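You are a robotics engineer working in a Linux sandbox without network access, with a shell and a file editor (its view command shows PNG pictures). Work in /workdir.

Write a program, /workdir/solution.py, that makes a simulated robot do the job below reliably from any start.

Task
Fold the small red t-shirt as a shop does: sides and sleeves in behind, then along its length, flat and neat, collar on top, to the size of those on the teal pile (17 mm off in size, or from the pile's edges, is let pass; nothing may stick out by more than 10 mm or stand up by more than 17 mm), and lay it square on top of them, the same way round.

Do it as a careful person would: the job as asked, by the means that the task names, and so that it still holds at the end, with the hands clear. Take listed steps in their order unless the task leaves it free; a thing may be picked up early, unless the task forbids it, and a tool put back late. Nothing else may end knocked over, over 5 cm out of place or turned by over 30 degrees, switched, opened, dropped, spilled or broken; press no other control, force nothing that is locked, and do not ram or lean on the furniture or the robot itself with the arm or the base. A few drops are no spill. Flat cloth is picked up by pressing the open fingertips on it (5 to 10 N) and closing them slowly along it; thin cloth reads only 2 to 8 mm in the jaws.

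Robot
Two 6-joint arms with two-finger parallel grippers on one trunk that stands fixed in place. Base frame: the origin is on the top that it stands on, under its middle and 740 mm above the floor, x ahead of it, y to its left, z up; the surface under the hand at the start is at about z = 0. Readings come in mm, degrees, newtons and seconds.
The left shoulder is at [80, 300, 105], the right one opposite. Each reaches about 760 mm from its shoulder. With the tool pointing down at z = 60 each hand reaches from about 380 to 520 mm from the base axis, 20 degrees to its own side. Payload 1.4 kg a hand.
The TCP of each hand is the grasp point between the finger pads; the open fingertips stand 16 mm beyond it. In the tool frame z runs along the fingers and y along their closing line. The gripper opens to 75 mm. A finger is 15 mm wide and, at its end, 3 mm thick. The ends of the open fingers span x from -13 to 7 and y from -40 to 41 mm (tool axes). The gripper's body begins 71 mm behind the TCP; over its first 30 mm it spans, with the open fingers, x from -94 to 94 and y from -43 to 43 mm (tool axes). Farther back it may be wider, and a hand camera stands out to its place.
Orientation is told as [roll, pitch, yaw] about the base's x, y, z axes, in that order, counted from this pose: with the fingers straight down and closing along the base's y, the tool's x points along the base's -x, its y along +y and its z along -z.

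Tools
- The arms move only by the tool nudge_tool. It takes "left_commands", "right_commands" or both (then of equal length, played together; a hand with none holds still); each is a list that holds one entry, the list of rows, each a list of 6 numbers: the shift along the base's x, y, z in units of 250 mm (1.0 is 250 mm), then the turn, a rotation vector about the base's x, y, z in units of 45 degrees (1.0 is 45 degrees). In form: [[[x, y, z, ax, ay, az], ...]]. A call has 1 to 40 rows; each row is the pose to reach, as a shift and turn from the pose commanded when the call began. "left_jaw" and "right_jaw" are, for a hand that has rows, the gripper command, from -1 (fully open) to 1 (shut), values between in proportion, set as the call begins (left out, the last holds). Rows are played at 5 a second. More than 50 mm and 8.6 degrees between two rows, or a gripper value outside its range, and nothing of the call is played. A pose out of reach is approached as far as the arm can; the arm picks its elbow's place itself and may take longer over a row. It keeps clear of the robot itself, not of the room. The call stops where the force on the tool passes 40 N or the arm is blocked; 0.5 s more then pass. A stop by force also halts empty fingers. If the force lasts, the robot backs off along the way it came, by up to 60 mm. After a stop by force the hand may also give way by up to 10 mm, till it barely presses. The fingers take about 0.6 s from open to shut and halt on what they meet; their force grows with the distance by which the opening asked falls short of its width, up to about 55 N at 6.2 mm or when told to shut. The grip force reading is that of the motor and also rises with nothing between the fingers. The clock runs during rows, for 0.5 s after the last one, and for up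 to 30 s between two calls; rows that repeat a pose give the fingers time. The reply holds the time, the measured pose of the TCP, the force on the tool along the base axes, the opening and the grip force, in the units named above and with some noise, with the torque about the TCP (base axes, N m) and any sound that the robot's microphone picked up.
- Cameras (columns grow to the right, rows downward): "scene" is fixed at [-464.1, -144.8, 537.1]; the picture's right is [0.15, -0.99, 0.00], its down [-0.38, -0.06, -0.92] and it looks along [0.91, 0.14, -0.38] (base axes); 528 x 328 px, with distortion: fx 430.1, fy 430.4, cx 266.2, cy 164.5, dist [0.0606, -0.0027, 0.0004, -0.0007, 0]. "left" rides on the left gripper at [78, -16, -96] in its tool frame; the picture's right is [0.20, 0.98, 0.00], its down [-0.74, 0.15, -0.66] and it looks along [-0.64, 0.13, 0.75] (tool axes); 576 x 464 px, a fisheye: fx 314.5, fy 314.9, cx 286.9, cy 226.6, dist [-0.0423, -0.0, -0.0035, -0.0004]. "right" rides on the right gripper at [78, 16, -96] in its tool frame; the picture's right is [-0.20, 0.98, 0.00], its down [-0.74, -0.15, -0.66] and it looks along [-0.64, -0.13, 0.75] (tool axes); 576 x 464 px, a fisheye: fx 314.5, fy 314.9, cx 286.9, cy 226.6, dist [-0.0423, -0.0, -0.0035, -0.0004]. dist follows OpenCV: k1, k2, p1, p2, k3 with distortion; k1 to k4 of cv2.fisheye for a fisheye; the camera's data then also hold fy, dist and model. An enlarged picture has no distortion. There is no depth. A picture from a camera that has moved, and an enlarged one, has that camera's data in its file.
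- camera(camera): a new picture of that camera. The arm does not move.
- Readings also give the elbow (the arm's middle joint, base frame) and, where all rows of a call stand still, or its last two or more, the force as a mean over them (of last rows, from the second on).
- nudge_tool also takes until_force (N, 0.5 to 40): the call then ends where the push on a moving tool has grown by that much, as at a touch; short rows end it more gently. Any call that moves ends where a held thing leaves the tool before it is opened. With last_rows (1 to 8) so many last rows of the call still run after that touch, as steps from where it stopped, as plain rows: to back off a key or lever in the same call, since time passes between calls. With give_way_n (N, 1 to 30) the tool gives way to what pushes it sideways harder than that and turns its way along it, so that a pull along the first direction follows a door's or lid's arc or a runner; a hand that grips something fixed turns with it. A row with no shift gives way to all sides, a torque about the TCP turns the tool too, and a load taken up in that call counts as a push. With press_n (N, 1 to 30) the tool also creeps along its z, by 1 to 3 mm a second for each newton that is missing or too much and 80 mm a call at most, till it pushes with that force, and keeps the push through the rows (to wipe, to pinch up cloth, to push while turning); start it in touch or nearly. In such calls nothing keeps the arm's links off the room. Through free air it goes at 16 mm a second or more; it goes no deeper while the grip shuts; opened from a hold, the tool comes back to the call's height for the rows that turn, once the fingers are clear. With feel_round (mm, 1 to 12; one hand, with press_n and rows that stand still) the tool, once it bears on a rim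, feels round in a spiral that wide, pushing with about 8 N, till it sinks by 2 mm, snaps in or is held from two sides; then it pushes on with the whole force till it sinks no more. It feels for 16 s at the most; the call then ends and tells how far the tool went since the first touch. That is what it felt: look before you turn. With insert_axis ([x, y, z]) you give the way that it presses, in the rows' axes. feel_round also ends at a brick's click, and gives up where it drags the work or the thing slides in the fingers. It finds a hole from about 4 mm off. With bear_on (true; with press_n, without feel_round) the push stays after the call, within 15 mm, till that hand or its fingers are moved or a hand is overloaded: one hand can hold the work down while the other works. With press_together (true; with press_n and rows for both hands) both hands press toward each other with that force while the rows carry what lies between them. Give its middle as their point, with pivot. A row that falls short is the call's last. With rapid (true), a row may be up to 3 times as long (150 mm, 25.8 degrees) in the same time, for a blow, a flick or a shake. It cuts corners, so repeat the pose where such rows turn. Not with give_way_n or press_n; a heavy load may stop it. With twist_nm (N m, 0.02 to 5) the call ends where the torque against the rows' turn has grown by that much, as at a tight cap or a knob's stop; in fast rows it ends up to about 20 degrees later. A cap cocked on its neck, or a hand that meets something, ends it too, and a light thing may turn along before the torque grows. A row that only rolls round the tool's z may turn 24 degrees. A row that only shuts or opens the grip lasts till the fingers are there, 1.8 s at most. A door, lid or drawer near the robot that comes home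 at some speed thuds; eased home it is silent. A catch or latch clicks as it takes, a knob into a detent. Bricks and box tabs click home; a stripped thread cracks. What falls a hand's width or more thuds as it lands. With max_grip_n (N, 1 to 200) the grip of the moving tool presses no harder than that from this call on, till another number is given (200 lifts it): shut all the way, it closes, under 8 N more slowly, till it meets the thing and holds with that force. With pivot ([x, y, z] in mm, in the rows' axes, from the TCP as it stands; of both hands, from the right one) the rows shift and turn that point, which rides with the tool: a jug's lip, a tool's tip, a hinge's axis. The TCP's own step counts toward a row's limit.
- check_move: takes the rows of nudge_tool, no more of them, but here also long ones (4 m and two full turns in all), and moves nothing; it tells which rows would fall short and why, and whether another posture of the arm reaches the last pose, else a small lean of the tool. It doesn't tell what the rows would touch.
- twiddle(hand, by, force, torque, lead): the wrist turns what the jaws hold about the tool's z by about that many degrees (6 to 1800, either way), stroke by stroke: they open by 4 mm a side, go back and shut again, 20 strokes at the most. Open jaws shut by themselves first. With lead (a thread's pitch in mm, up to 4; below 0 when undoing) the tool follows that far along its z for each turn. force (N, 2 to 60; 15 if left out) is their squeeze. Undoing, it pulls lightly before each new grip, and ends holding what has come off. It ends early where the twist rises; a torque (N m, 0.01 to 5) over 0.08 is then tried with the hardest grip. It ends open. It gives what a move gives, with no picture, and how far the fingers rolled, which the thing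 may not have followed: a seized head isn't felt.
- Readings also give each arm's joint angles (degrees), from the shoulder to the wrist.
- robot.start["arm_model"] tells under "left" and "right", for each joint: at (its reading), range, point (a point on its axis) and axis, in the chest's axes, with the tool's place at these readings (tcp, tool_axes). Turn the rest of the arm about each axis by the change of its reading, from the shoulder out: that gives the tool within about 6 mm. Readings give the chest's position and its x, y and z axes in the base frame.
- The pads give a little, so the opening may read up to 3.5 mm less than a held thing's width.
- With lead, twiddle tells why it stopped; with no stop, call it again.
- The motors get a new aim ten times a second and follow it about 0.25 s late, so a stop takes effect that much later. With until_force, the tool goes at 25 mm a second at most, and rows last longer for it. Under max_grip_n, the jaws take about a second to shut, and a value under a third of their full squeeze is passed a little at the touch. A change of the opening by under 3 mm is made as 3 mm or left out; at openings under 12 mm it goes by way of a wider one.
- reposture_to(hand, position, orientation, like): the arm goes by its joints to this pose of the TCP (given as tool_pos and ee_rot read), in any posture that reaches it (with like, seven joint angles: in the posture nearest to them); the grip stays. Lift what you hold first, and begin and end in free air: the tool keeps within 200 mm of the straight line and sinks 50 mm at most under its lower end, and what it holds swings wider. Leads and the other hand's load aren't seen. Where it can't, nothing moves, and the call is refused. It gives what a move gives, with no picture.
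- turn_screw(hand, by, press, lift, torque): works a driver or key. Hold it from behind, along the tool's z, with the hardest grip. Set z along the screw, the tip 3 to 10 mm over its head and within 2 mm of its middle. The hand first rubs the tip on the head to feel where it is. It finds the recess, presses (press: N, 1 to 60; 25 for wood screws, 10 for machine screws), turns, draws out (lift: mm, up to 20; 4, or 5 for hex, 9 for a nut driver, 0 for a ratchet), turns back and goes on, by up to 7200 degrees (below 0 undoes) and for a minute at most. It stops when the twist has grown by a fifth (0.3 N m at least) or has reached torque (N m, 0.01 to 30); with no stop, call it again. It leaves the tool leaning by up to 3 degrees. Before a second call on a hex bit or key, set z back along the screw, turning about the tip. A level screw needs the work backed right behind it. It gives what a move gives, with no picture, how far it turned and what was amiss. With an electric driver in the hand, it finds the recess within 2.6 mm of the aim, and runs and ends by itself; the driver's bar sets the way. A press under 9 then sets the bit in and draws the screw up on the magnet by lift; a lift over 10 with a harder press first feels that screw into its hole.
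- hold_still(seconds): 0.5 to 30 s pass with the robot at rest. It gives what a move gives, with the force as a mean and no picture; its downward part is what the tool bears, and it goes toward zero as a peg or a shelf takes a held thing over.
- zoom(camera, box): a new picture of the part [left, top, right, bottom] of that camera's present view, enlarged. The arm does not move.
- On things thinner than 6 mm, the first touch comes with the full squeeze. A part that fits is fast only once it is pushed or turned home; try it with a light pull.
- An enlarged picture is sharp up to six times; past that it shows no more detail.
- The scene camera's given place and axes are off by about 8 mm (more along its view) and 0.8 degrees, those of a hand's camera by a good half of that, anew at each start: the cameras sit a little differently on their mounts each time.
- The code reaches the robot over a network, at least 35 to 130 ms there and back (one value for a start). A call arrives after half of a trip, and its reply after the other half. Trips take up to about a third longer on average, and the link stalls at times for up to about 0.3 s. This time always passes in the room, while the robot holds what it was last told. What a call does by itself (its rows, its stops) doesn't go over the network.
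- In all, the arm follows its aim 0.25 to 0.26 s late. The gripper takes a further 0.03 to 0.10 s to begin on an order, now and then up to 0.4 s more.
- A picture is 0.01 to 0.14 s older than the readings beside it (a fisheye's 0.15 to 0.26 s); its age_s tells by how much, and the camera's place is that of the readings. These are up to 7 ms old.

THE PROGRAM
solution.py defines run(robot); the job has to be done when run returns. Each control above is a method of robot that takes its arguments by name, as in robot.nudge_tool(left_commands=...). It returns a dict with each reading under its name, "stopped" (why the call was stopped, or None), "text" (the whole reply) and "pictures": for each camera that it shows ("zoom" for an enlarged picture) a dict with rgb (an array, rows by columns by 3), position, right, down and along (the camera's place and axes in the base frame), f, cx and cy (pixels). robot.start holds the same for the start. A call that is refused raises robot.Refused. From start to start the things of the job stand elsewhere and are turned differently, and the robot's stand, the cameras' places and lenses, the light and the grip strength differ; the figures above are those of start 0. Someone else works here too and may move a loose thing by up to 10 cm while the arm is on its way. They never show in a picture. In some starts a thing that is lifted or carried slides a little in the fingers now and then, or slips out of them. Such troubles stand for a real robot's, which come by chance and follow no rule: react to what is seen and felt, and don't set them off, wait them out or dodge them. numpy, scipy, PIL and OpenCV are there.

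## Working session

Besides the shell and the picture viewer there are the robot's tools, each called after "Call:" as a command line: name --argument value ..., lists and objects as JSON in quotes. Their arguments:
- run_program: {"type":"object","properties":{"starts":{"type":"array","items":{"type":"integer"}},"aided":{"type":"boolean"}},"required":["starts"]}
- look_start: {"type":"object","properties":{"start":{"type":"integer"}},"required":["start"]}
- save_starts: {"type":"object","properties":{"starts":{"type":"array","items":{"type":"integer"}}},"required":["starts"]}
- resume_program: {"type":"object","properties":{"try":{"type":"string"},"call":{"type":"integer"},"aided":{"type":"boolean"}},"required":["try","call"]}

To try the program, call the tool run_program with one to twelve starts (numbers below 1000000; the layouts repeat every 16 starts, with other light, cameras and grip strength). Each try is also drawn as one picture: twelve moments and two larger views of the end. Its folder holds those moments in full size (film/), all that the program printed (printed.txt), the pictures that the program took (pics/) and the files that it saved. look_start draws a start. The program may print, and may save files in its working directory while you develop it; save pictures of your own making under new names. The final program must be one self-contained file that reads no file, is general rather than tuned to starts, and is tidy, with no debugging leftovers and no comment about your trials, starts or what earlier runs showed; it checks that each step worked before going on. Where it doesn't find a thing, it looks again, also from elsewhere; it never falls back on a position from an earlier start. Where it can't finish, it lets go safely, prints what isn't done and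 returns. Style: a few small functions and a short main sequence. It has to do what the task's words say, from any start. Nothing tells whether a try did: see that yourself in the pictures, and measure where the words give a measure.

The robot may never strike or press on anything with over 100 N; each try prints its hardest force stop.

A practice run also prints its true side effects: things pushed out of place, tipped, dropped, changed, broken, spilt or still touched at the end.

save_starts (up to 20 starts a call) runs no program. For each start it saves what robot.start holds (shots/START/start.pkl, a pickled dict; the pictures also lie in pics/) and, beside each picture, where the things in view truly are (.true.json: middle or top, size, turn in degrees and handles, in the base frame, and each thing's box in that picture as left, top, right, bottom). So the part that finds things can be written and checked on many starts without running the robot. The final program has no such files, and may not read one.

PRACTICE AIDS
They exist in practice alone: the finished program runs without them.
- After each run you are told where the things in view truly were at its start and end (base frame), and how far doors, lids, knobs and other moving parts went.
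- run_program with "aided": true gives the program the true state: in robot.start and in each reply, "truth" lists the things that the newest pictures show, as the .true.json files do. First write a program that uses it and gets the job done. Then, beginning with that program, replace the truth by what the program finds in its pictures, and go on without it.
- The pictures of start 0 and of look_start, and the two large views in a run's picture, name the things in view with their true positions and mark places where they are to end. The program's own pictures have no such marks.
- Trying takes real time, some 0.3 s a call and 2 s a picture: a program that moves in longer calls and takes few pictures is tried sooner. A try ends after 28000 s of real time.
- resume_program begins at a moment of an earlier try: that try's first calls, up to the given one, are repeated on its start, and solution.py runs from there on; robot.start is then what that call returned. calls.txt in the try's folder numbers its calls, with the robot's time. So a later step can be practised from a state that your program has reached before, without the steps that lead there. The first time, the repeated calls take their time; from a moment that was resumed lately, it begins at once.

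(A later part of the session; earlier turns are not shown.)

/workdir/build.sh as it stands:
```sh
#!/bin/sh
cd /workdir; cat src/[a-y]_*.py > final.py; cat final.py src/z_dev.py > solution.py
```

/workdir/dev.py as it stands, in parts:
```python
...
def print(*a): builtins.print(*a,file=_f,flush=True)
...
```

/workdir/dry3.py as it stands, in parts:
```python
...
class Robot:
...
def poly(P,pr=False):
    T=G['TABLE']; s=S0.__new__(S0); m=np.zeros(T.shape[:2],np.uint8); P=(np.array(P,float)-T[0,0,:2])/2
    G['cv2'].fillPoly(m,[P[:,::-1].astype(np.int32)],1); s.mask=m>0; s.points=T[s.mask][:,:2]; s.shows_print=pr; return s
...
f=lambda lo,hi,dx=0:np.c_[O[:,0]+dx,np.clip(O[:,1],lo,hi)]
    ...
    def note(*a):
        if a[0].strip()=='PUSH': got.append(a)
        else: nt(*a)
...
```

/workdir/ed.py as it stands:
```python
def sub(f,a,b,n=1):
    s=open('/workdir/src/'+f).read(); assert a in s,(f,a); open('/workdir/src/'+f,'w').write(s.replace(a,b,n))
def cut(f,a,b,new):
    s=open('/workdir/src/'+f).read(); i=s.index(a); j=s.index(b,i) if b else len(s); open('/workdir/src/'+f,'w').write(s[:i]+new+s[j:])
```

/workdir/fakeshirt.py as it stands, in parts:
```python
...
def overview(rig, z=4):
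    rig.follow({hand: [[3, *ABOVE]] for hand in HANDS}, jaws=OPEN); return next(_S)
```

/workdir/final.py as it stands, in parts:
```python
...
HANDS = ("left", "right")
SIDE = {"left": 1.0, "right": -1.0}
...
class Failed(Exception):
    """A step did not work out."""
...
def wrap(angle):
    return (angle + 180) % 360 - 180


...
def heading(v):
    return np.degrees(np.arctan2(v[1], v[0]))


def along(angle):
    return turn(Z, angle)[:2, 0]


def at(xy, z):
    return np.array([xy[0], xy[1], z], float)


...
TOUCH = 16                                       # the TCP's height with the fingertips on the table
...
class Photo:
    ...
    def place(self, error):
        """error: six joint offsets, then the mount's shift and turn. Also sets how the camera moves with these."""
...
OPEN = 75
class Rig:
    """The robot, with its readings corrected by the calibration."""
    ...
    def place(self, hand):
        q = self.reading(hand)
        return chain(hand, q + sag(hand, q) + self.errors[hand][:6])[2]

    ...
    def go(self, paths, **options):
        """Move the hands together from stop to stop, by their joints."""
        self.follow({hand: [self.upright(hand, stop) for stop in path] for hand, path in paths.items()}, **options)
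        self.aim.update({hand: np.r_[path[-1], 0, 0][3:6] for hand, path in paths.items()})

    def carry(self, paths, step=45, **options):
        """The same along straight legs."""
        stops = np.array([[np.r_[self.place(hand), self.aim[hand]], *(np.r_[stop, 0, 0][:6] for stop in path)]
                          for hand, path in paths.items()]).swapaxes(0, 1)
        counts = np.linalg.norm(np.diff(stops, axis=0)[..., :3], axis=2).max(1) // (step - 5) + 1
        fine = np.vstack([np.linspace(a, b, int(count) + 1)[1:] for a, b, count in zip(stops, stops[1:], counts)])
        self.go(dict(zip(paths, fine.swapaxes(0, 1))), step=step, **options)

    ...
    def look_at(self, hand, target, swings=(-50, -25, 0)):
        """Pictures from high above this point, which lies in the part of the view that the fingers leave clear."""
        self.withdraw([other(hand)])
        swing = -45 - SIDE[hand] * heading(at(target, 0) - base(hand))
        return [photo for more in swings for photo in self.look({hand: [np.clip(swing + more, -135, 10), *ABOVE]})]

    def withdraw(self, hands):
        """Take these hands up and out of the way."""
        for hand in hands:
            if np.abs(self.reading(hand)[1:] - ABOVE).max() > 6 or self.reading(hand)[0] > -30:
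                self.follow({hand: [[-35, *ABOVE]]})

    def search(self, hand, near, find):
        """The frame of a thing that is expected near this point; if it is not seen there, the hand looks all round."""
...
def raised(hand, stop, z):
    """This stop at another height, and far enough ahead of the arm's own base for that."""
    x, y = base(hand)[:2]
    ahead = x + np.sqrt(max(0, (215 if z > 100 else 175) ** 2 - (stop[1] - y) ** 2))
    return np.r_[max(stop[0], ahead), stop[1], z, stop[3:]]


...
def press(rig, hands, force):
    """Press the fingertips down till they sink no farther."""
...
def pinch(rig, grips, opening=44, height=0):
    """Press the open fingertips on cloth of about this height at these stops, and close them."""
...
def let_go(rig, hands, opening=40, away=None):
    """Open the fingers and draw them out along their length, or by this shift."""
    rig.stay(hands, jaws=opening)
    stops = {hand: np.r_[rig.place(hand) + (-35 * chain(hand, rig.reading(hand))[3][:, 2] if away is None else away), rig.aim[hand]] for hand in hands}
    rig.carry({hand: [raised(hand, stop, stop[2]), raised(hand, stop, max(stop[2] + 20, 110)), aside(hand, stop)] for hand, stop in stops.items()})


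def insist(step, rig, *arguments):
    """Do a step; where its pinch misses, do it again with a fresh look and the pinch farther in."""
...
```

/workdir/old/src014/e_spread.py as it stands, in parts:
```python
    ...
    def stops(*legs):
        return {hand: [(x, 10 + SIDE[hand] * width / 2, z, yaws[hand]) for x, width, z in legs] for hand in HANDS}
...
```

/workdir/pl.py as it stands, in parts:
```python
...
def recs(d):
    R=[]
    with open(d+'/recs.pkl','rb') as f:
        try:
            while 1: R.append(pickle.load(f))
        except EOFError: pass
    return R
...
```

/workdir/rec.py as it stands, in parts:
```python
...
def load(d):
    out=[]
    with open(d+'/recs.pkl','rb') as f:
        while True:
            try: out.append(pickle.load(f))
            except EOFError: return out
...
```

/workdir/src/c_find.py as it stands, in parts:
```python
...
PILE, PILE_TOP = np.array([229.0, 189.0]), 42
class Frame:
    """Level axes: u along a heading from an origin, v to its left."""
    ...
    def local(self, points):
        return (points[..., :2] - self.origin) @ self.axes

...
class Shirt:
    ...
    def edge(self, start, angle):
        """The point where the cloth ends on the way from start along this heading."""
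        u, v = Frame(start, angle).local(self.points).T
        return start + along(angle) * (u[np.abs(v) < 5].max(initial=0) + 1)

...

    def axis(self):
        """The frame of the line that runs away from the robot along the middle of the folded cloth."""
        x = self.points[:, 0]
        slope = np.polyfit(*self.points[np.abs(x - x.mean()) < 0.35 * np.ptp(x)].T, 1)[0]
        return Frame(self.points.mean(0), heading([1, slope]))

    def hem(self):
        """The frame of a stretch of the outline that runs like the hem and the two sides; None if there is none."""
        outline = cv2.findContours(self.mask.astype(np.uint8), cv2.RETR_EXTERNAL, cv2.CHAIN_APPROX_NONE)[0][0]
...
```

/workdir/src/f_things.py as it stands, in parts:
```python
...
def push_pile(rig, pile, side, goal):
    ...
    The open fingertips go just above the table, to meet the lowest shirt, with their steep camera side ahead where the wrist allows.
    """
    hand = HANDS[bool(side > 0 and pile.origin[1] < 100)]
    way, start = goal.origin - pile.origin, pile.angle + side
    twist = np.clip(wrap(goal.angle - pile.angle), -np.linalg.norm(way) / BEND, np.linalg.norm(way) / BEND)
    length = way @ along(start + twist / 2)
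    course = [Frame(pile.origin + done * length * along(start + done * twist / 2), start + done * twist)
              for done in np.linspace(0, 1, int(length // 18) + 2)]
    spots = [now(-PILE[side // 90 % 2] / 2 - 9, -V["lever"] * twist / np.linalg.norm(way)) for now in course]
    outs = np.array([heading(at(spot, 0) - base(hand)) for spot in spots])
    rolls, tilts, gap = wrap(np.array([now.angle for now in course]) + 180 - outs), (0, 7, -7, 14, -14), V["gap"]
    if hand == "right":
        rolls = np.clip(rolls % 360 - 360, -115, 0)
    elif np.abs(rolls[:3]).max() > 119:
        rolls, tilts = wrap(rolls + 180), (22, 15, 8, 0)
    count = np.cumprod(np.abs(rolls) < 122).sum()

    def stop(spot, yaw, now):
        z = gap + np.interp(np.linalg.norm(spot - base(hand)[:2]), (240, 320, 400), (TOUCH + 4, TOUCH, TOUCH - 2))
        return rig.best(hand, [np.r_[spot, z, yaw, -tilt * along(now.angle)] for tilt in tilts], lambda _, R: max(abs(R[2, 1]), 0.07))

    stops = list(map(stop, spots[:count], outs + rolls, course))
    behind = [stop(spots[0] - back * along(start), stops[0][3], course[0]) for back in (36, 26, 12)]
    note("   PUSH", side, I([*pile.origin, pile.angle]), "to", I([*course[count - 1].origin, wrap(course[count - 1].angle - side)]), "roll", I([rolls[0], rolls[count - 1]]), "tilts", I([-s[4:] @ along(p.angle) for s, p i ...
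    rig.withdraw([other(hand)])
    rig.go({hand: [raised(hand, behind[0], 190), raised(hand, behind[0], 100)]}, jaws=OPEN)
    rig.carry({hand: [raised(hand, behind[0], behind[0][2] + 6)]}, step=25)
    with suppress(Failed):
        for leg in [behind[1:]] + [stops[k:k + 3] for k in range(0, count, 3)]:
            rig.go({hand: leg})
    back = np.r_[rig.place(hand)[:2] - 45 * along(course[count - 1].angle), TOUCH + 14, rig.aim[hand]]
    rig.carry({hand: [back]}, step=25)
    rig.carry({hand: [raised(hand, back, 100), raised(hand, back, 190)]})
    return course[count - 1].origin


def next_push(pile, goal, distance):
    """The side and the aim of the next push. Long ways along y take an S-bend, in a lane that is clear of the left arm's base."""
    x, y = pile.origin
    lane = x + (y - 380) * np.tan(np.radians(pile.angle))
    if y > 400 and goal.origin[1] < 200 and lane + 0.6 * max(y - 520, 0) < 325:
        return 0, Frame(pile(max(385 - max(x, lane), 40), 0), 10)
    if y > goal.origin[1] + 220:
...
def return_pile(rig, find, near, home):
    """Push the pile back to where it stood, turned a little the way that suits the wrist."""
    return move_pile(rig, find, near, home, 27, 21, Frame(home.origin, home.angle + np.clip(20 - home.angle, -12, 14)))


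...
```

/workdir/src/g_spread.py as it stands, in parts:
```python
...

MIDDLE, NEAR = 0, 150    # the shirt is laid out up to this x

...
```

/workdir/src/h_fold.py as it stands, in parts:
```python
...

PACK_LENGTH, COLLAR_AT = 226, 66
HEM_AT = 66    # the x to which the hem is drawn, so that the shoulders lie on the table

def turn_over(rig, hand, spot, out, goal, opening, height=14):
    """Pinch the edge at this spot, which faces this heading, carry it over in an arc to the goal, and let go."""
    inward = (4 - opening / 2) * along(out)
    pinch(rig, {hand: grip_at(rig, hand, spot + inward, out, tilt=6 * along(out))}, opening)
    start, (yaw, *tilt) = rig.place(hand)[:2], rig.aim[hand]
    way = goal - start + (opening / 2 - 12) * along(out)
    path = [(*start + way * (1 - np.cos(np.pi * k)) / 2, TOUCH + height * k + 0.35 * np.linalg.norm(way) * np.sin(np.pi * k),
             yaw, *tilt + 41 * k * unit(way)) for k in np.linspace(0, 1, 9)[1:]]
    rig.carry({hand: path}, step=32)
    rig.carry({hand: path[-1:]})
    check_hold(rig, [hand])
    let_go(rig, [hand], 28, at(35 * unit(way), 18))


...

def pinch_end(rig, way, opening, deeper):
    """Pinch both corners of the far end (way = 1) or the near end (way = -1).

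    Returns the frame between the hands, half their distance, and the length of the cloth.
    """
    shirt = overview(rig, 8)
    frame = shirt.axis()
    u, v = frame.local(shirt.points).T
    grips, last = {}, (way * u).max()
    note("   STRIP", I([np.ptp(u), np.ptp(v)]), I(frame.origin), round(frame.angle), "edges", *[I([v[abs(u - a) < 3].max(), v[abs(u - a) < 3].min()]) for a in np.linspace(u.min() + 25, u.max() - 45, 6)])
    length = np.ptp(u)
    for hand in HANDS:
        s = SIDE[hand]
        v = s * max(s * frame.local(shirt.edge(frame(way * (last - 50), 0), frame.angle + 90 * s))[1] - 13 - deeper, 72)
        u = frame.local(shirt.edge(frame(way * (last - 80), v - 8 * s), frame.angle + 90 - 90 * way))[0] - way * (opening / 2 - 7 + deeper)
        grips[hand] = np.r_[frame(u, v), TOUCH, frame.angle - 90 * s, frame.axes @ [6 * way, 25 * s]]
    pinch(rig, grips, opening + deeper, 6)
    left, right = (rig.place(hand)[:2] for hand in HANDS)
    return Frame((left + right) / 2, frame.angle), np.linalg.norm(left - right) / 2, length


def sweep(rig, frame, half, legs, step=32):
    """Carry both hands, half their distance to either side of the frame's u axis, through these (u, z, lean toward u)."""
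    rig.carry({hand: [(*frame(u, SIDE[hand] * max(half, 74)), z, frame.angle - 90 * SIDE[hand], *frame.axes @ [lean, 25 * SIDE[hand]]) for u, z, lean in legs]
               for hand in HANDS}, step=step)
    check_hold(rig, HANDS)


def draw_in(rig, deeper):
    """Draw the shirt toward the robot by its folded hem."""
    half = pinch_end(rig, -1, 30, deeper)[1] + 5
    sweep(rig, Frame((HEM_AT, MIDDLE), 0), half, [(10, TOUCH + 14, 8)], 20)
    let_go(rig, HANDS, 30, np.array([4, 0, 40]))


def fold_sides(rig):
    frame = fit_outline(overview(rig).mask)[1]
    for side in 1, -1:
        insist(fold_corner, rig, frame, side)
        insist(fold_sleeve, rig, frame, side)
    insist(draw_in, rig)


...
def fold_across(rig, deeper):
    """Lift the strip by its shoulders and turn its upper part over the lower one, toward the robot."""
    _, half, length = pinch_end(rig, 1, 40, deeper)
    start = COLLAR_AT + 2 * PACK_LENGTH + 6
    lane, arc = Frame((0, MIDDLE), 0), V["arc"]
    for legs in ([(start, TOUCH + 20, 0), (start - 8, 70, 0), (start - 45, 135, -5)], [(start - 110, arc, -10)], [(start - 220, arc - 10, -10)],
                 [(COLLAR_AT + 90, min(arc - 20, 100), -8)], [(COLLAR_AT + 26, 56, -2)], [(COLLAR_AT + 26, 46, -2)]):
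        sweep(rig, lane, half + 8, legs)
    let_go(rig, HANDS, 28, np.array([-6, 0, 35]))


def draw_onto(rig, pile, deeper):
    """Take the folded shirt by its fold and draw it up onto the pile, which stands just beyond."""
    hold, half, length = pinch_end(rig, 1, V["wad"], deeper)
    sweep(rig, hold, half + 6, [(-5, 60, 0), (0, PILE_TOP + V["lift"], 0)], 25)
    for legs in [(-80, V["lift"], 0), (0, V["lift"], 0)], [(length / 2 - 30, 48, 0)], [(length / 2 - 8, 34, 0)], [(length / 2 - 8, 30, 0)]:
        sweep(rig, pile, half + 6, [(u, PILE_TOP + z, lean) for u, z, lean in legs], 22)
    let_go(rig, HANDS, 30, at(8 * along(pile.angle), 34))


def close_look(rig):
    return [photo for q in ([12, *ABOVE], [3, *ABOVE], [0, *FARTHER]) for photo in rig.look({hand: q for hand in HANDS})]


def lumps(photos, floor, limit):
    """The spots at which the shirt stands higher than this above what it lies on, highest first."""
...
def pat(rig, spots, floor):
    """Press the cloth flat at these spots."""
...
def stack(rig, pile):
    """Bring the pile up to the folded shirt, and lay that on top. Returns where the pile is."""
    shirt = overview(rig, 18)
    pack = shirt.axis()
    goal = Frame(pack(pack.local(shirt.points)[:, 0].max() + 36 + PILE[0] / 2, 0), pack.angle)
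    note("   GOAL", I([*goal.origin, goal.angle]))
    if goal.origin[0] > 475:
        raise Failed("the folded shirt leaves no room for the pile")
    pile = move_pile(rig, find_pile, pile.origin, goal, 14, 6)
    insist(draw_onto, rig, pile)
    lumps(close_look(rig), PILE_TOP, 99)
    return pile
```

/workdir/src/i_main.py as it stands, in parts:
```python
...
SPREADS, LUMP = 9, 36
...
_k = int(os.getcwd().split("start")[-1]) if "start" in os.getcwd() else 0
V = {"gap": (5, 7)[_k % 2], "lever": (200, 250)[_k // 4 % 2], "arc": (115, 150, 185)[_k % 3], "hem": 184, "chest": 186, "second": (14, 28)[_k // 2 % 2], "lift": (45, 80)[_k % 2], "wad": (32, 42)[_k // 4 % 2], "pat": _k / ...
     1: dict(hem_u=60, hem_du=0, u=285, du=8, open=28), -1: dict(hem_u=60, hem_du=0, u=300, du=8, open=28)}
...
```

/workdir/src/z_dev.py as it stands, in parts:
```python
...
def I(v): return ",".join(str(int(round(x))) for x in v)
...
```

```bash
cd /workdir && mv src/y_exp.py old/y_exp_pile.py && cp -r src old/src035 && cat > /tmp/e1.py <<'EOF'
from ed import *
sub('f_things.py', '''    with suppress(Failed):
        for leg in [behind[1:]] + [stops[k:k + 3] for k in range(0, count, 3)]:
            rig.go({hand: leg})
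    back = np.r_[rig.place(hand)[:2] - 45 * along(course[count - 1].angle), TOUCH + 14, rig.aim[hand]]
    rig.carry({hand: [back]}, step=25)
    rig.carry({hand: [raised(hand, back, 100), raised(hand, back, 190)]})
    return course[count - 1].origin
''', '''    with suppress(Failed):
        limit = behind[0][2] + 18
        for leg in [behind[1:]] + [stops[k:k + 3] for k in range(0, count, 3)]:
            if rig.place(hand)[2] > limit:
                note("   PUSH rides up")
                break
            rig.go({hand: leg})
            limit = leg[-1][2] + 7
    here = rig.place(hand)
    back = np.r_[here[:2] - 45 * along(course[count - 1].angle), max(here[2] + 8, TOUCH + 14), rig.aim[hand]]
    with suppress(Failed):
        rig.carry({hand: [back]}, step=25)
    rig.carry({hand: [raised(hand, back, 100), raised(hand, back, 190)]})
    return here[:2] + 100 * along(course[count - 1].angle)
''')
sub('f_things.py', 'gap = wrap(np.array([now.angle for now in course]) + 180 - outs), (0, 7, -7, 14, -14), V["gap"]', 'gap = wrap(np.array([now.angle for now in course]) + 180 - outs), (0, 7, -7, 14, -14), 6')
sub('f_things.py', '-V["lever"] * twist', '-225 * twist')
sub('c_find.py', '''    def axis(self):
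        """The frame of the line that runs away from the robot along the middle of the folded cloth."""
        x = self.points[:, 0]
        slope = np.polyfit(*self.points[np.abs(x - x.mean()) < 0.35 * np.ptp(x)].T, 1)[0]
        return Frame(self.points.mean(0), heading([1, slope]))
''', '''    def axis(self):
        """The frame that runs from the folded cloth's near end along its middle, and the cloth's length."""
        x = self.points[:, 0]
        inner = self.points[np.abs(x - x.mean()) < 0.35 * np.ptp(x)]
        frame = Frame(inner.mean(0), heading([1, np.polyfit(*inner.T, 1)[0]]))
        u = frame.local(self.points)[:, 0]
        return Frame(frame(u.min(), 0), frame.angle), np.ptp(u)
''')
cut('h_fold.py', 'PACK_LENGTH, COLLAR_AT', '\n\n\ndef turn_over', 'HEM_AT = 84    # the x to which the hem is drawn, so that the shoulders lie on the table')
cut('h_fold.py', 'def pinch_end', 'def sweep', '''def pinch_end(rig, opening, deeper):
    """Pinch both corners of the folded cloth's far end. Returns its frame, the hands' place in that, and half their distance."""
    shirt = overview(rig, 8)
    (frame, length), grips = shirt.axis(), {}
    u, v = frame.local(shirt.points).T
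    note("   STRIP", I([np.ptp(u), np.ptp(v)]), I(frame.origin), round(frame.angle), "edges", *[I([v[abs(u - a) < 3].max(), v[abs(u - a) < 3].min()]) for a in np.linspace(u.min() + 25, u.max() - 45, 6)])
    for hand in HANDS:
        s = SIDE[hand]
        v = s * max(s * frame.local(shirt.edge(frame(length - 50, 0), frame.angle + 90 * s))[1] - 13 - deeper, 72)
        u = frame.local(shirt.edge(frame(length - 80, v - 8 * s), frame.angle))[0] - opening / 2 + 7 - deeper
        grips[hand] = np.r_[frame(u, v), TOUCH, frame.angle - 90 * s, frame.axes @ [6, 25 * s]]
    pinch(rig, grips, opening + deeper, 6)
    left, right = (frame.local(rig.place(hand)) for hand in HANDS)
    return frame, (left + right) / 2, (left - right)[1] / 2


''')
cut('h_fold.py', 'def draw_in', 'def fold_sides', '''def draw_in(rig):
    """Slide the folded strip toward the robot under the open fingertips."""
    for tries in range(4):
        hem, length = overview(rig, 8).axis()
        note("   STRIP hem", I([*hem.origin, hem.angle]), round(length))
        if abs(hem.origin[0] - HEM_AT) < 10 + 3 * tries:
            return
        start, end, pose = hem(105, 0), (HEM_AT + 105, 0), (0, -8, 0)
        rig.withdraw(["right"])
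        rig.go({"left": [(*start, z, *pose) for z in (170, 110, 70)]}, jaws=OPEN)
        rig.carry({"left": [(*start, TOUCH + 16, *pose)]}, step=30)
        press(rig, ["left"], 4)
        rig.carry({"left": [(*end, rig.place("left")[2], *pose)]}, step=15, press_n=4)
        rig.carry({"left": [(*rig.place("left")[:2], z, *pose) for z in (70, 170)]})
    raise Failed("the shirt would not slide")


''')
sub('h_fold.py', '    insist(draw_in, rig)\n', '    draw_in(rig)\n')
cut('h_fold.py', '    _, half, length = pinch_end(rig, 1, 40', '    let_go(rig, HANDS, 28, np.array([-6', '''    strip, (start, _), half = pinch_end(rig, 40, deeper)
    for legs in ([(start, TOUCH + 20, 0), (start - 8, 70, 0), (start - 45, 135, -5)], [(start - 110, 125, -10)], [(start - 220, 110, -10)],
                 [(100, 95, -8)], [(36, 56, -2)], [(36, 46, -2)]):
        sweep(rig, strip, half + 8, legs)
''')
cut('h_fold.py', '    hold, half, length = pinch_end(rig, 1, V["wad"]', '    let_go(rig, HANDS, 30, at(8', '''    pack, (start, _), half = pinch_end(rig, V["wad"], deeper)
    sweep(rig, pack, half + 6, [(start - 5, 60, 0), (start, PILE_TOP + V["lift"], 0)], 25)
    end = (start + 10) / 2 - 8
    for legs in [(-80, V["lift"], 0), (0, V["lift"], 0)], [(end - 22, 48, 0)], [(end, 34, 0)], [(end, 30, 0)]:
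        sweep(rig, pile, half + 6, [(u, PILE_TOP + z, lean) for u, z, lean in legs], 22)
''')
cut('h_fold.py', '    shirt = overview(rig, 18)', '    note("   GOAL"', '''    pack, length = overview(rig, 18).axis()
    goal = Frame(pack(length + 36 + PILE[0] / 2, 0), pack.angle)
''')
sub('h_fold.py', 'goal, 14, 6)', 'goal, 20, 6)')
sub('g_spread.py', 'MIDDLE, NEAR = 0, 150', 'NEAR = 150')
sub('i_main.py', '"hem": 184, "chest": 186', '"hem": 176, "chest": 176')
EOF
PYTHONPATH=. python3 /tmp/e1.py && cat > src/y_exp.py <<'EOF'


def resumed(robot, folder):
    rig = Rig(robot)
    with open(f"/workdir/runs/{folder}/recs.pkl", "rb") as f:
        while True:
            r = pickle.load(f)
            if "errors" in r and "calib" not in r["where"]:
                rig.errors = r["errors"]
                return rig


def run(robot):
    rig = resumed(robot, "027_start35")
    V.update(second=14, lift=45, wad=36)
    fold_sides(rig)
    pat(rig, lumps(close_look(rig), 0, 30)[:4], 0)
    insist(fold_across, rig)
    pat(rig, lumps(close_look(rig), 0, LUMP)[:6], 0)
    home = rig.search("left", (290, 500), find_pile)
    pile = stack(rig, home)
    pile = return_pile(rig, find_stack, pile.origin, home)
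    lumps(rig.look_at("left", pile.origin, (-50, -33, -16, 1)), PILE_TOP, LUMP)
EOF
./build.sh; grep -n "axis()" src/*.py fakeshirt.py dry3.py | cut -c1-160; cat dry3.py | head -60; cat runs/027_start35/log.txt | grep -n 'PILE' | head -5
```

```text
src/h_fold.py:47:    (frame, length), grips = shirt.axis(), {}
src/h_fold.py:70:        hem, length = overview(rig, 8).axis()
src/h_fold.py:150:    pack, length = overview(rig, 18).axis()
"""kinematic dry run with recorded pictures: checks reach, row limits and sim time"""
import sys,os,pickle,numpy as np
os.makedirs('/tmp/dry%s_start0'%sys.argv[2],exist_ok=True); src=open('/workdir/solution.py').read(); os.chdir('/tmp/dry%s_start0'%sys.argv[2])
if os.path.exists('recs.pkl'): os.remove('recs.pkl')
G={'__name__':'sol'}; exec(compile(src,'solution.py','exec'),G); G['SCENE']=False
sys.path.insert(0,'/workdir'); import base0
L=pickle.load(open('/workdir/runs/012_start0/log.pkl','rb'))
class Robot:
    Refused=RuntimeError
    def __init__(s):
        s.start=pickle.load(open('/workdir/shots/0/start.pkl','rb')); s.q={h:np.delete(s.start[h+'_joint angles'],2) for h in G['HANDS']}; s.w={h:75 for h in s.q}; s.t=0
    def nudge_tool(s,**k):
        P={}
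        for h in s.q:
            if h+'_jaw' in k: s.w[h]=max(4,(1-k[h+'_jaw'])*37.5)
            if h+'_commands' in k:
                rows=np.array(k[h+'_commands'][0]); p0,R0=base0.fk(h,s.q[h]); pp,RR=p0,R0; P[h]=[]
                for r in rows:
                    p=p0+r[:3]*250; R=G['Rotation'].from_rotvec(r[3:]*45,degrees=True).as_matrix()@R0
                    if np.linalg.norm(p-pp)>(150 if k.get('rapid') else 50) or np.degrees(G['Rotation'].from_matrix(R@RR.T).magnitude())>(25.8 if k.get('rapid') else 8.6): G['note']('  !!row too long')
                    if base0.margin(h,p,R)<0: G['note']('  !!limit',h,p.round())
                    pp,RR=p,R; P[h].append(base0.ik(h,p,R))
                    if p[2]<10: G['note']('  !!low',h,p.round())
                s.q[h]=base0.ik(h,pp,RR) if not(abs(p0[0]-560)<25 and p0[2]>380 and len(rows)<3 and abs(p0[1])>(140 if len(SH)==10 else 235)) else s.q[h]
        n=len(next(iter(P.values())))
        def sp(h,q):
            _,J,p,R=G['chain'](h,q); return np.array([J[2],J[3],J[4],J[4]+R@[0,0,36],p,(J[1]+J[2])/2,(J[2]+J[3])/2])
        rr=np.array([85,64,70,70,38,50,47])
        d=min((np.linalg.norm(sp('left',P['left'][i] if 'left' in P else s.q['left'])[:,None]-sp('right',P['right'][i] if 'right' in P else s.q['right']),axis=2)-rr-rr[:,None]).min() for i in range(n))
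        if d<38: G['note']('  !!gap',round(d),G['_where'](),*[G['I'](base0.fk(h,s.q[h])[0]) for h in s.q])
        for h in P:
            for q in P[h]:
                _,J,p,R=G['chain'](h,q); B=p+np.array([[a,b,c] for a in np.linspace(-94,94,9) for b in(-43,0,43) for c in(-71,-101)])@R.T
                if np.hypot(B[:,0],B[:,1]).min()<38: G['note']('  !!pole',h,round(np.hypot(B[:,0],B[:,1]).min()),G['_where']()); break
        s.t+=n*.2+.6; r=dict(time=s.t,stopped=None,text='time')
        for h in s.q:
            p,R=base0.fk(h,s.q[h]); r.update({h+'_tool_pos':list(p),h+'_ee_rot':list(base0.rpy(R)),h+'_force':[0,0,0],h+'_width':s.w[h],h+'_grip_force':50*(s.w[h]<5),h+'_joint angles':list(np.insert(s.q[h],2,0))})
        return r
    def camera(s,camera):
        e=min((e for e in L[:22] if e['cam']==camera),key=lambda e:np.abs(np.delete(e[camera+'_joint angles'],2)-s.q[camera]).sum())
        p=dict(e['pic']); p0,R0=base0.fk(camera,np.delete(e[camera+'_joint angles'],2)); p1,R1=base0.fk(camera,s.q[camera]); D=R1@R0.T
        p['position']=p1+D@(p['position']-p0)
        for k in ('right','down','along'): p[k]=D@p[k]
        return dict(pictures={camera:p})
def cal(rig):
    [rig.follow({h:[q] for h in G['HANDS']}) for q in G['SURVEY']]; rig.errors=pickle.load(open(f'/workdir/v/E{sys.argv[1]}.pkl','rb'))
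G['calibrate']=cal


S0=G['Shirt']; F=G['Frame']
def poly(P,pr=False):
    T=G['TABLE']; s=S0.__new__(S0); m=np.zeros(T.shape[:2],np.uint8); P=(np.array(P,float)-T[0,0,:2])/2
    G['cv2'].fillPoly(m,[P[:,::-1].astype(np.int32)],1); s.mask=m>0; s.points=T[s.mask][:,:2]; s.shows_print=pr; return s
O=G['OUTLINE']+[138,0]
f=lambda lo,hi,dx=0:np.c_[O[:,0]+dx,np.clip(O[:,1],lo,hi)]
def g(l,r,dx=0):
    P=O.copy(); P[0,1]=l; P[-1,1]=r; return P+[dx,0]
R=lambda a,b,w:poly([(a,w),(b,w),(b,-w),(a,-w)])
SH=[poly([(400,250),(380,0),(420,-230),(470,0)]),poly([(125,170),(125,-150),(390,-70),(430,10)]),poly([(120,180),(120,-160),(200,-160),(480,-160),(480,160),(200,160)]),poly(O)]
SH+=[poly(O),poly(O),poly(g(88,-160)),poly(f(-300,88)),poly(f(-300,88)),poly(f(-88,88)),poly(f(-88,88,-66))]
40:   PILE 371,454 80 184,217
254:   PILE 371,453 80 185,218
265:   PILE 365,212 6 217,187
370:   PILE 379,208 6 247,223
382:   PILE 394,439 80 235,252
```

```bash
cd /workdir && sed -n 60,100p dry3.py
```

```text
SH+=[poly(O),poly(O),poly(g(88,-160)),poly(f(-300,88)),poly(f(-300,88)),poly(f(-88,88)),poly(f(-88,88,-66))]
if os.environ.get('WAY'): G['V']['way']=os.environ['WAY']
SH+=[R(72,296,92)]*2
if os.environ.get('PILE'): SH=SH[-2:]
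def ov(rig,z=4):
    rig.follow({h:[[3,*G['ABOVE']]] for h in G['HANDS']},jaws=75); return SH.pop(0)
G['overview']=ov
G['Rig'].photo=lambda s,h:None
_p=np.load('/workdir/v/piles.npy')[int(sys.argv[2])%16]; W=dict(pile=F(_p[:2],_p[2]),basket=F(*[((279,-267),9),((387,-124),-31),((317,-182),35),((339,-111),-23)][int(sys.argv[2])%4]))
G['find_pile']=lambda ph,*a:W['pile']; G['find_basket']=lambda ph:W['basket']
_pp,_sb=G['push_pile'],G['slide_basket']
def pp(rig,pile,side,goal):
    go=rig.go; leans=[]; nt=G['note']; got=[]
    def spy(paths,**k):
        for h,P in paths.items():
            if len(k)==0:
                for st in P: R=G['chain'](h,rig.upright(h,st)+rig.errors[h][:6])[3]; leans.append(np.degrees(abs(R[2,1])))
        return go(paths,**k)
    def note(*a):
        if a[0].strip()=='PUSH': got.append(a)
        else: nt(*a)
    rig.go=spy; G['note']=note; e=_pp(rig,pile,side,goal); del rig.go; G['note']=nt
    W['pile']=F(e,float(got[0][4].split(',')[2])); nt('  !!',*got[0][1:],'side',round(max(leans))); return e
def sb(rig,b,goal): _sb(rig,b,goal); W['basket']=goal
G['push_pile'],G['slide_basket']=pp,sb
def fakeshirt(ph,z=4):
    if z==20: s=poly([(150,-330),(320,-330),(320,-200),(150,-200)]); s.flap=lambda:(np.array([250.,-335]),-85); return s
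    return poly([W['pile'](a*110,b*92) for a,b in((1,1),(1,-1),(-1,-1),(-1,1))])
G['Shirt']=fakeshirt
G['lumps']=lambda ph,floor,lim:[W['pile'](a*98,b*78) if floor else np.array([184+a*98,b*78]) for a,b in((1,1),(1,-1),(-1,-1),(-1,0),(-1,1))]
if os.environ.get('PILE'):
    for k in ('spread','fold_sides','fold_onto','take_out','move_basket','fold_across','draw_onto'): G[k]=lambda *a:(F((0,0),0))
G['START']=int(sys.argv[2])
G['run'](Robot()); print(''.join(l for l in open('log.txt') if os.environ.get('ALL') or '!!' in l or 'EXC' in l),end='')
```

```bash
cd /workdir && python3 - <<'EOF'
s=open('dry3.py').read()
s=s.replace("poly(f(-88,88)),poly(f(-88,88,-66))]","poly(f(-88,88)),poly(f(-88,88,-54)),poly(f(-88,88,-54))]")
s=s.replace("W['pile']=F(e,float(got[0][4].split(',')[2]));","_g=[float(x) for x in got[0][4].split(',')]; W['pile']=F(_g[:2],_g[2]);")
open('dry3.py','w').write(s)
EOF
mv src/y_exp.py /tmp/y_exp.py; ./build.sh; python3 dry3.py 8 3 | grep -v '!!low\|tilts' | cut -c1-200; mv /tmp/y_exp.py src/; ./build.sh
```

```text
(no output)
```

Call:
resume_program --try "027_start35" --call 181 --aided true

```text
start 35: the program ran to its end; ended at 836 s after 346 calls; force stops 0; side effects: none; picture: runs/036_start35/film.png
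truly, at the start (base frame, mm): small red t-shirt middle [306.0, -200.0, 43.0], its own corners (two of the hem, then the upper outer ends) [[335.0, -179.0, 8.0], [305.0, -231.0, 7.0], [299.0, -295.0, 7.0], [285.0, -138.0, 7.0]], the middle of its top edge [290.0, -229.0, 59.0], 17% lying open; shallow washing basket middle [306.0, -211.0, 28.0], turned 70.0 degrees; folded teal t-shirt middle [376.0, 454.0, 31.0], turned 78.0 degrees; folded teal t-shirt middle [379.0, 466.0, 10.0], turned 76.0 degrees
truly, at the end (base frame, mm): small red t-shirt middle [395.0, 458.0, 54.0], its own corners (two of the hem, then the upper outer ends) [[301.0, 425.0, 50.0], [300.0, 468.0, 51.0], [363.0, 468.0, 52.0], [370.0, 472.0, 56.0]], the middle of its top edge [293.0, 465.0, 50.0], 27% lying open; folded teal t-shirt middle [391.0, 450.0, 31.0], turned 91.0 degrees; folded teal t-shirt middle [374.0, 448.0, 10.0], turned 90.0 degrees; shallow washing basket middle [232.0, -328.0, 28.0], turned 91.0 degrees
```

```bash
cd /workdir; grep -v '^#\|truth' runs/036_start35/log.txt | cut -c1-200; grep 'draw_in\|draw_onto' runs/036_start35/log.txt | grep -v 'overview' | cut -c1-170
```

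```text
   CORNER spot 60,159 line 88
   SLEEVE spot 289,177 line 88
   CORNER spot 60,-155 line -88
   SLEEVE spot 303,-181 line -88
   STRIP hem 146,6,1 437
   STRIP hem 100,-7,3 442
   STRIP hem 98,-8,3 440
   PACK 316,4 428,192 height 9,16,26,36,64
   STRIP 440,198 98,-8 3 edges 83,-84 88,-88 92,-94 99,-98 95,-92 81,-84
   PACK 205,2 210,200 height 28,34,40,42,48
   PILE 371,454 -10 184,217
   GOAL 458,19,5
   PILE 371,453 -9 182,221
   PUSH -90 371,453,-9 to 392,288,24 roll 38,100 tilts 0,0,0
   PILE 389,284 18 218,186
   PUSH -90 389,284,18 to 418,206,22 roll 93,112 tilts 0,0
   PILE 421,212 26 217,188
   PUSH -90 421,212,26 to 448,117,7 roll 112,107 tilts 0,0
   PILE 450,121 10 217,188
   PUSH -90 450,121,10 to 463,19,5 roll 111,118 tilts 0,0
   PILE 460,25 2 216,189
   STRIP 218,192 92,-14 5 edges 86,-85 87,-90 88,-91 92,-91 93,-92 92,-95
   PACK 477,27 214,194 height 12,20,27,33,44
   PILE 475,27 1 224,192
   PUSH 90 475,27,1 to 456,145,17 roll -115,-111 tilts 0,14
   PILE 462,141 13 216,193
   PUSH 90 462,141,13 to 410,296,24 roll -46,-53 tilts -14,0,0
   PILE 411,299 21 213,191
   PUSH 90 411,299,21 to 385,375,17 roll -54,-69 tilts 0,0
   PILE 387,379 14 215,192
   PUSH 90 387,379,14 to 375,455,4 roll -71,-95 tilts 0,0
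   PILE 380,453 1 219,191
   PACK 380,454 212,188 height 8,12,21,27,30
#68 t=414 real 2/1556 fold_sides/draw_in/withdraw n=5 | r 353,-337,413 48,28,-96 F0,2,-2 w75.0 g0 
#69 t=418 real 3/1559 fold_sides/draw_in n=16 | l 251,6,73 -1,-9,-3 F2,-1,3 w75.0 g0 
#70 t=419 real 2/1561 fold_sides/draw_in n=2 | l 250,9,32 -1,-8,-3 F0,0,2 w75.0 g0 
#71 t=420 real 8/1569 fold_sides/draw_in/press n=4 | l 251,9,23 0,-8,-3 F-1,1,2 w75.0 g0 
#72 t=422 real 11/1580 fold_sides/draw_in/press n=4 | l 251,9,22 -1,-8,-3 F0,0,6 w74.9 g0 
#73 t=424 real 22/1602 fold_sides/draw_in n=7 | l 207,-4,23 -2,-12,-2 F4,0,8 w75.0 g0 
#74 t=425 real 18/1620 fold_sides/draw_in n=5 | l 190,0,155 1,-5,-3 F-1,6,-2 w75.0 g0 
#78 t=431 real 3/1633 fold_sides/draw_in/withdraw n=5 | r 353,-339,410 47,28,-97 F2,0,4 w75.0 g0 
#79 t=435 real 6/1640 fold_sides/draw_in n=16 | l 203,-3,75 -2,-8,-2 F3,-4,1 w75.0 g0 
#80 t=436 real 2/1642 fold_sides/draw_in n=2 | l 204,2,32 0,-8,-3 F1,-1,1 w75.0 g0 
#81 t=438 real 8/1649 fold_sides/draw_in/press n=4 | l 204,2,23 -1,-8,-3 F1,-1,5 w75.0 g0 
#82 t=439 real 10/1660 fold_sides/draw_in/press n=4 | l 205,2,23 -1,-8,-3 F-1,-1,5 w74.9 g0 
#83 t=440 real 7/1667 fold_sides/draw_in n=2 | l 199,0,23 -1,-10,-2 F4,1,8 w75.0 g0 
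#84 t=442 real 9/1676 fold_sides/draw_in n=5 | l 191,2,162 0,-7,-3 F-2,5,-2 w75.0 g0 
#245 t=680 real 6/2406 stack/insist/draw_onto/pinch_end/pinch/pinch n=25 | l 289,84,76 -4,-27,-87 F1,0,1 w35.8 g0 | r 304,-78,73 4,-24,97 F2,0,2 w36.0 g0 
#246 t=681 real 4/2411 stack/insist/draw_onto/pinch_end/pinch/pinch n=2 | l 290,92,31 -4,-26,-87 F-1,-1,2 w36.0 g0 | r 302,-83,31 4,-24,97 F-3,0,1 w36.0 g0 
#247 t=682 real 13/2424 stack/insist/draw_onto/pinch_end/pinch/pinch/press n=4 | l 290,89,23 -4,-26,-87 F1,0,4 w36.0 g0 | r 301,-80,21 4,-24,96 F3,1,2 w36.0 g0 
#248 t=684 real 11/2435 stack/insist/draw_onto/pinch_end/pinch/pinch/press n=4 | l 289,87,21 -4,-26,-86 F-1,3,6 w36.0 g1 | r 301,-78,20 4,-24,96 F1,0,6 w36.2 g1 
#249 t=685 real 10/2445 stack/insist/draw_onto/pinch_end/pinch/pinch/press n=4 | l 290,85,21 -4,-26,-86 F0,2,7 w36.0 g1 | r 301,-77,19 4,-24,96 F1,-3,8 w36.2 g1 
#250 t=686 real 28/2473 stack/insist/draw_onto/pinch_end/pinch/pinch n=1 | l 287,82,22 -5,-27,-86 F-1,3,8 w5.4 g51 | r 296,-76,20 5,-24,96 F-1,-3,8 w5.1 g51 
#253 t=688 real 41/2528 stack/insist/draw_onto/sweep n=5 | l 282,90,71 2,-25,-88 F-1,-1,-1 w5.3 g51 | r 300,-77,72 -3,-23,98 F0,-1,-2 w5.0 g52 
#255 t=691 real 43/2575 stack/insist/draw_onto/sweep n=11 | l 454,110,91 2,-26,-91 F-7,2,-3 w5.3 g51 | r 463,-60,89 -3,-23,95 F-6,-3,-3 w5.0 g51 
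#257 t=693 real 18/2596 stack/insist/draw_onto/sweep n=5 | l 531,113,91 6,-27,-93 F-9,2,-3 w5.1 g52 | r 535,-58,91 -11,-26,98 F-4,-1,-1 w5.0 g51 
#259 t=694 real 13/2611 stack/insist/draw_onto/sweep n=2 | l 553,114,78 10,-28,-95 F-10,1,-2 w5.1 g52 | r 561,-56,77 -15,-27,100 F-10,-4,-4 w5.0 g51 
#261 t=695 real 10/2624 stack/insist/draw_onto/sweep n=1 | l 554,115,71 9,-28,-94 F7,-3,2 w5.1 g51 | r 562,-56,72 -15,-27,100 F4,2,2 w5.0 g52 
#264 t=701 real 56/2688 stack/insist/draw_onto/let_go/let_go n=1 | l 556,116,70 10,-27,-94 F-2,0,0 w30.2 g0 | r 562,-57,72 -15,-27,100 F-2,0,1 w30.1 g0 
#265 t=703 real 13/2701 stack/insist/draw_onto/let_go/let_go n=5 | l 565,156,170 23,-29,-101 F8,-1,4 w30.2 g0 | r 574,-155,166 -25,-25,104 F-7,-1,-4 w30.1 g0 
```

View /workdir/runs/036_start35/film.png

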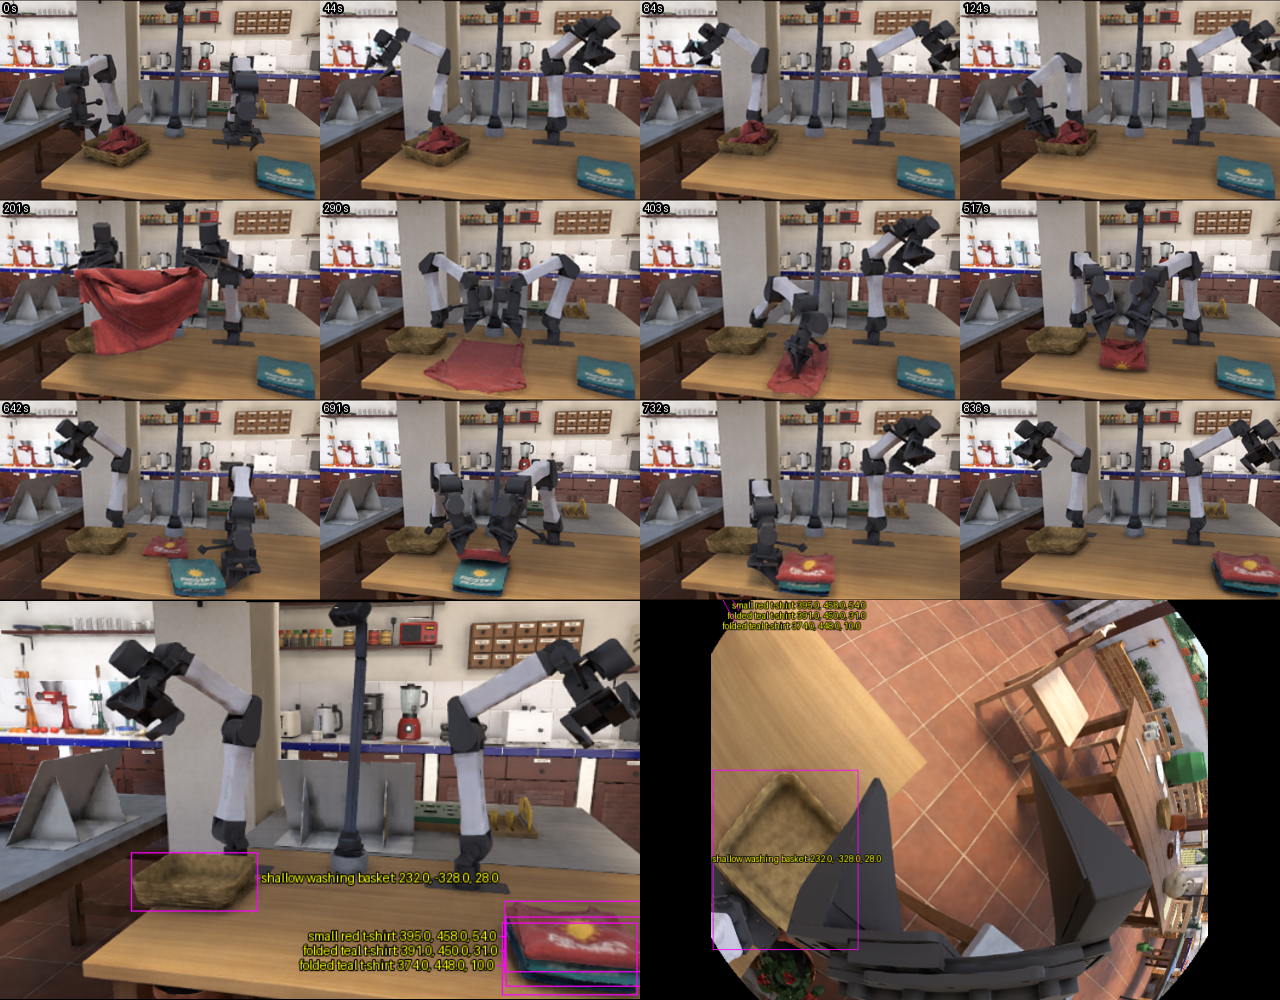

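```bash
cd /workdir && cat cl.py | head -40; python3 - <<'EOF'
import pickle,cv2,numpy as np
R=[]
with open('runs/036_start35/recs.pkl','rb') as f:
    try:
        while 1: R.append(pickle.load(f))
    except EOFError: pass
last=None
for r in R:
    if 'pic' in r and r.get('truth'):
        t=[(x['name'][:10],[round(v) for v in x.get('middle',[])],round(x.get('turn',x.get('turn_deg',0)) or 0),[round(v) for v in x.get('size',[])]) for x in r['truth'] if 'shirt' in x['name']]
        if t!=last and r['n']>200: print(r['n'],r['where'][-30:],t)
        last=t
print(R[-1]['truth'])
EOF
```

```text
"""cl.py SIZE RUNPREFIX...: top view + height map of each close_look"""
from hmap import *
import re
sz=int(sys.argv[1]); ims=[]; O=os.environ.get('O','h')
for a in sys.argv[2:]:
  for d in sorted(glob.glob(f'runs/{a}*')):
    R=[r for r in load(d) if 'pic' in r and re.search(os.environ.get('P','close_look'),r['where'])]; groups=[]
    for r in R:
        if groups and r['n']-groups[-1][-1]['n']<=2 and r['where']==groups[-1][-1]['where'] and len(groups[-1])<6: groups[-1].append(r)
        else: groups.append([r])
    for g in eval('groups[%s]'%os.environ.get('K',':')):
        P=[photo(r) for r in g]; t=next((x for r in g[::-1] for x in (r['truth'] or []) if 'red' in x['name']),None); z0=42*(t['centre'][2]>42) if t else 0
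        S=G['Shirt'](P,z0+20); c=(S.points.min(0)+S.points.max(0))/2; W=max(300,np.ptp(S.points,axis=0).max()+30)
        im,px=top(P,z0+24,c,(W,W),W/sz); marks(im,px,t); cv2.putText(im,f"{d.split('start')[1]}:{g[0]['n']} top {t and t['top_z']-z0} {np.ptp(S.points,axis=0)}",(2,12),0,.45,(0,0,0)); ims.append(im)
        if 'h' in O: ims.append(show(P,c,(W,W),z0,sz))
vis.tile(ims,min(len(ims),1800//sz),'v/a.png')
209 stack/move_pile/search/look_at [('small red ', [], 0, [])]
213 stack/move_pile/search/look_at [('small red ', [], 0, []), ('folded tea', [], 0, [189, 229, 21]), ('folded tea', [], 0, [189, 229, 21])]
223 stack/move_pile/search/look_at [('small red ', [], 0, [])]
227 stack/move_pile/search/look_at [('small red ', [], 0, []), ('folded tea', [], 0, [189, 229, 21]), ('folded tea', [], 0, [189, 229, 21])]
237 stack/move_pile/search/look_at [('small red ', [], 0, [])]
241 stack/move_pile/search/look_at [('small red ', [], 0, []), ('folded tea', [], 0, [189, 229, 21])]
243 t/draw_onto/pinch_end/overview [('small red ', [], 0, []), ('folded tea', [], 0, [189, 229, 21]), ('folded tea', [], 0, [189, 229, 21])]
277 _pile/move_pile/search/look_at [('small red ', [], 0, [])]
281 _pile/move_pile/search/look_at [('small red ', [], 0, []), ('folded tea', [], 0, [189, 229, 21])]
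293 _pile/move_pile/search/look_at [('small red ', [], 0, [])]
297 _pile/move_pile/search/look_at [('small red ', [], 0, []), ('folded tea', [], 0, [189, 229, 21]), ('folded tea', [], 0, [189, 229, 21])]
308 _pile/move_pile/search/look_at [('small red ', [], 0, [])]
312 _pile/move_pile/search/look_at [('small red ', [], 0, []), ('folded tea', [], 0, [189, 229, 21]), ('folded tea', [], 0, [189, 229, 21])]
321 _pile/move_pile/search/look_at [('small red ', [], 0, [])]
323 _pile/move_pile/search/look_at [('small red ', [], 0, []), ('folded tea', [], 0, [189, 229, 21])]
325 _pile/move_pile/search/look_at [('small red ', [], 0, []), ('folded tea', [], 0, [189, 229, 21]), ('folded tea', [], 0, [189, 229, 21])]
334 _pile/move_pile/search/look_at [('small red ', [], 0, [])]
338 _pile/move_pile/search/look_at [('small red ', [], 0, []), ('folded tea', [], 0, [189, 229, 21]), ('folded tea', [], 0, [189, 229, 21])]
340 look_at [('small red ', [], 0, [])]
344 look_at [('small red ', [], 0, []), ('folded tea', [], 0, [189, 229, 21]), ('folded tea', [], 0, [189, 229, 21])]
[{'name': 'small red t-shirt', 'centre': [395.0, 458.0, 54.0], 'corners': [[294.0, 550.0, 56.0], [295.0, 357.0, 47.0], [491.0, 363.0, 57.0], [487.0, 551.0, 59.0]], 'top_z': 76.0, 'own_corners': [[301.0, 425.0, 50.0], [300.0, 468.0, 51.0], [363.0, 468.0, 52.0], [370.0, 472.0, 56.0]], 'lies_open': 0.27, 'neck': [293.0, 465.0, 50.0]}, {'name': 'folded teal t-shirt', 'centre': [391.0, 450.0, 31.0], 'size': [189.0, 229.0, 21.0], 'yaw': 91.0, 'tilt': 0, 'foot_top_z': [21.0, 42.0]}, {'name': 'folded teal t-shirt', 'centre': [374.0, 448.0, 10.0], 'size': [189.0, 229.0, 21.0], 'yaw': 90.0, 'tilt': 0, 'foot_top_z': [-2.0, 22.0]}, {'name': 'shallow washing basket', 'centre': [232.0, -328.0, 28.0], 'size': [235.0, 215.0, 55.0],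 'yaw': 91.0, 'tilt': 0, 'foot_top_z': [0.0, 55.0]}]
```

```bash
cd /workdir && cat > tr.py <<'EOF'
"""tr.py RUNFOLDER [from]: truth of red and teal over time"""
import pickle,sys,numpy as np
def load(d):
    R=[]
    with open(d+'/recs.pkl','rb') as f:
        try:
            while 1: R.append(pickle.load(f))
        except EOFError: pass
    return R
I=lambda v:','.join(str(round(x)) for x in v)
if __name__=='__main__':
  last={}
  for r in load('runs/'+sys.argv[1]):
    T=r.get('truth')
    if not T or r['n']<int(sys.argv[2]): continue
    if isinstance(T,dict): T=[T]
    out=[]
    for x in T:
        if 'red' in x['name']: k='red'; s=f"{I(x['centre'])} [{' '.join(I(c[:2]) for c in x['corners'])}] top {x['top_z']:.0f}"
        elif 'teal' in x['name']: k='top' if x['centre'][2]>20 else 'low'; s=f"{I(x['centre'][:2])},{x['yaw']-90:.0f}"
        else: continue
        if last.get(k)!=s: out.append(k+' '+s)
        last[k]=s
    if out: print(r['n'],r['where'].split('/')[-2][:12] if '/' in r['where'] else r['where'],*out)
EOF
python3 tr.py 036_start35 60 | cut -c1-170; P='close_look|^look_at' python3 cl.py 420 036_start35
```

```text
62 turn_over red 378,13,7 [152,88 152,-75 566,-72 576,96] top 27
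66 draw_in red 378,16,8 [152,88 152,-75 573,-61 576,97] top 44
76 draw_in red 335,9,8 [106,77 109,-87 534,-62 531,96] top 44
86 draw_in red 333,9,8 [104,77 107,-88 532,-61 528,96] top 44
95 close_look top 376,454,-12 low 379,466,-14
116 pinch_end red 333,8,7 [104,77 107,-89 532,-61 528,97] top 36
124 pinch_end red 348,8,8 [118,71 125,-94 521,-63 517,88] top 37
127 fold_across red 341,8,22 [118,71 125,-94 478,-63 477,93] top 111
129 fold_across red 329,7,24 [118,71 125,-94 416,-77 408,106] top 127
131 fold_across red 294,6,23 [118,71 125,-94 381,-81 373,105] top 111
133 fold_across red 245,3,21 [117,73 125,-95 323,-95 330,102] top 91
136 fold_across red 212,2,14 [106,71 115,-97 307,-95 300,102] top 43
141 close_look red 212,3,14 [108,74 115,-97 309,-94 300,102] top 48
171 search red 213,3,13 [102,75 115,-97 309,-94 301,102] top 34
198 search top 394,286,18
200 search low 391,290,16
213 search top 425,212,25 low 424,220,23
227 search top 454,122,10 low 452,120,8
241 search top 464,26,2
243 pinch_end low 463,28,1
251 pinch_end red 219,3,12 [116,86 121,-97 295,-90 286,102] top 35
254 draw_onto red 228,3,24 [123,81 138,-101 300,-90 280,108] top 80
256 draw_onto red 389,26,51 [296,111 302,-74 463,-71 453,126] top 102
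258 draw_onto red 464,31,60 [366,124 363,-66 536,-68 532,129] top 105
260 draw_onto red 487,31,57 [387,122 389,-71 564,-65 556,129] top 93
262 draw_onto red 488,31,55 [387,121 389,-71 565,-65 557,130] top 87
263 draw_onto red 488,31,55 [387,121 389,-71 565,-65 556,130] top 87
267 stack red 489,30,54 [387,121 389,-72 583,-63 580,123] top 76 top 484,26,2 low 468,28,0
293 search red 473,145,54 [354,212 397,25 587,75 542,256] top 76
297 search top 469,139,14 low 453,131,13
308 search red 422,305,54 [295,356 362,175 544,249 476,424] top 76
312 search top 419,296,21 low 405,289,20
321 search red 401,385,54 [281,452 324,264 515,314 469,496] top 76
323 search top 397,376,14
325 search low 382,365,13
334 search red 395,458,54 [294,550 295,357 491,363 487,551] top 76
338 search top 391,450,1 low 374,448,0
```

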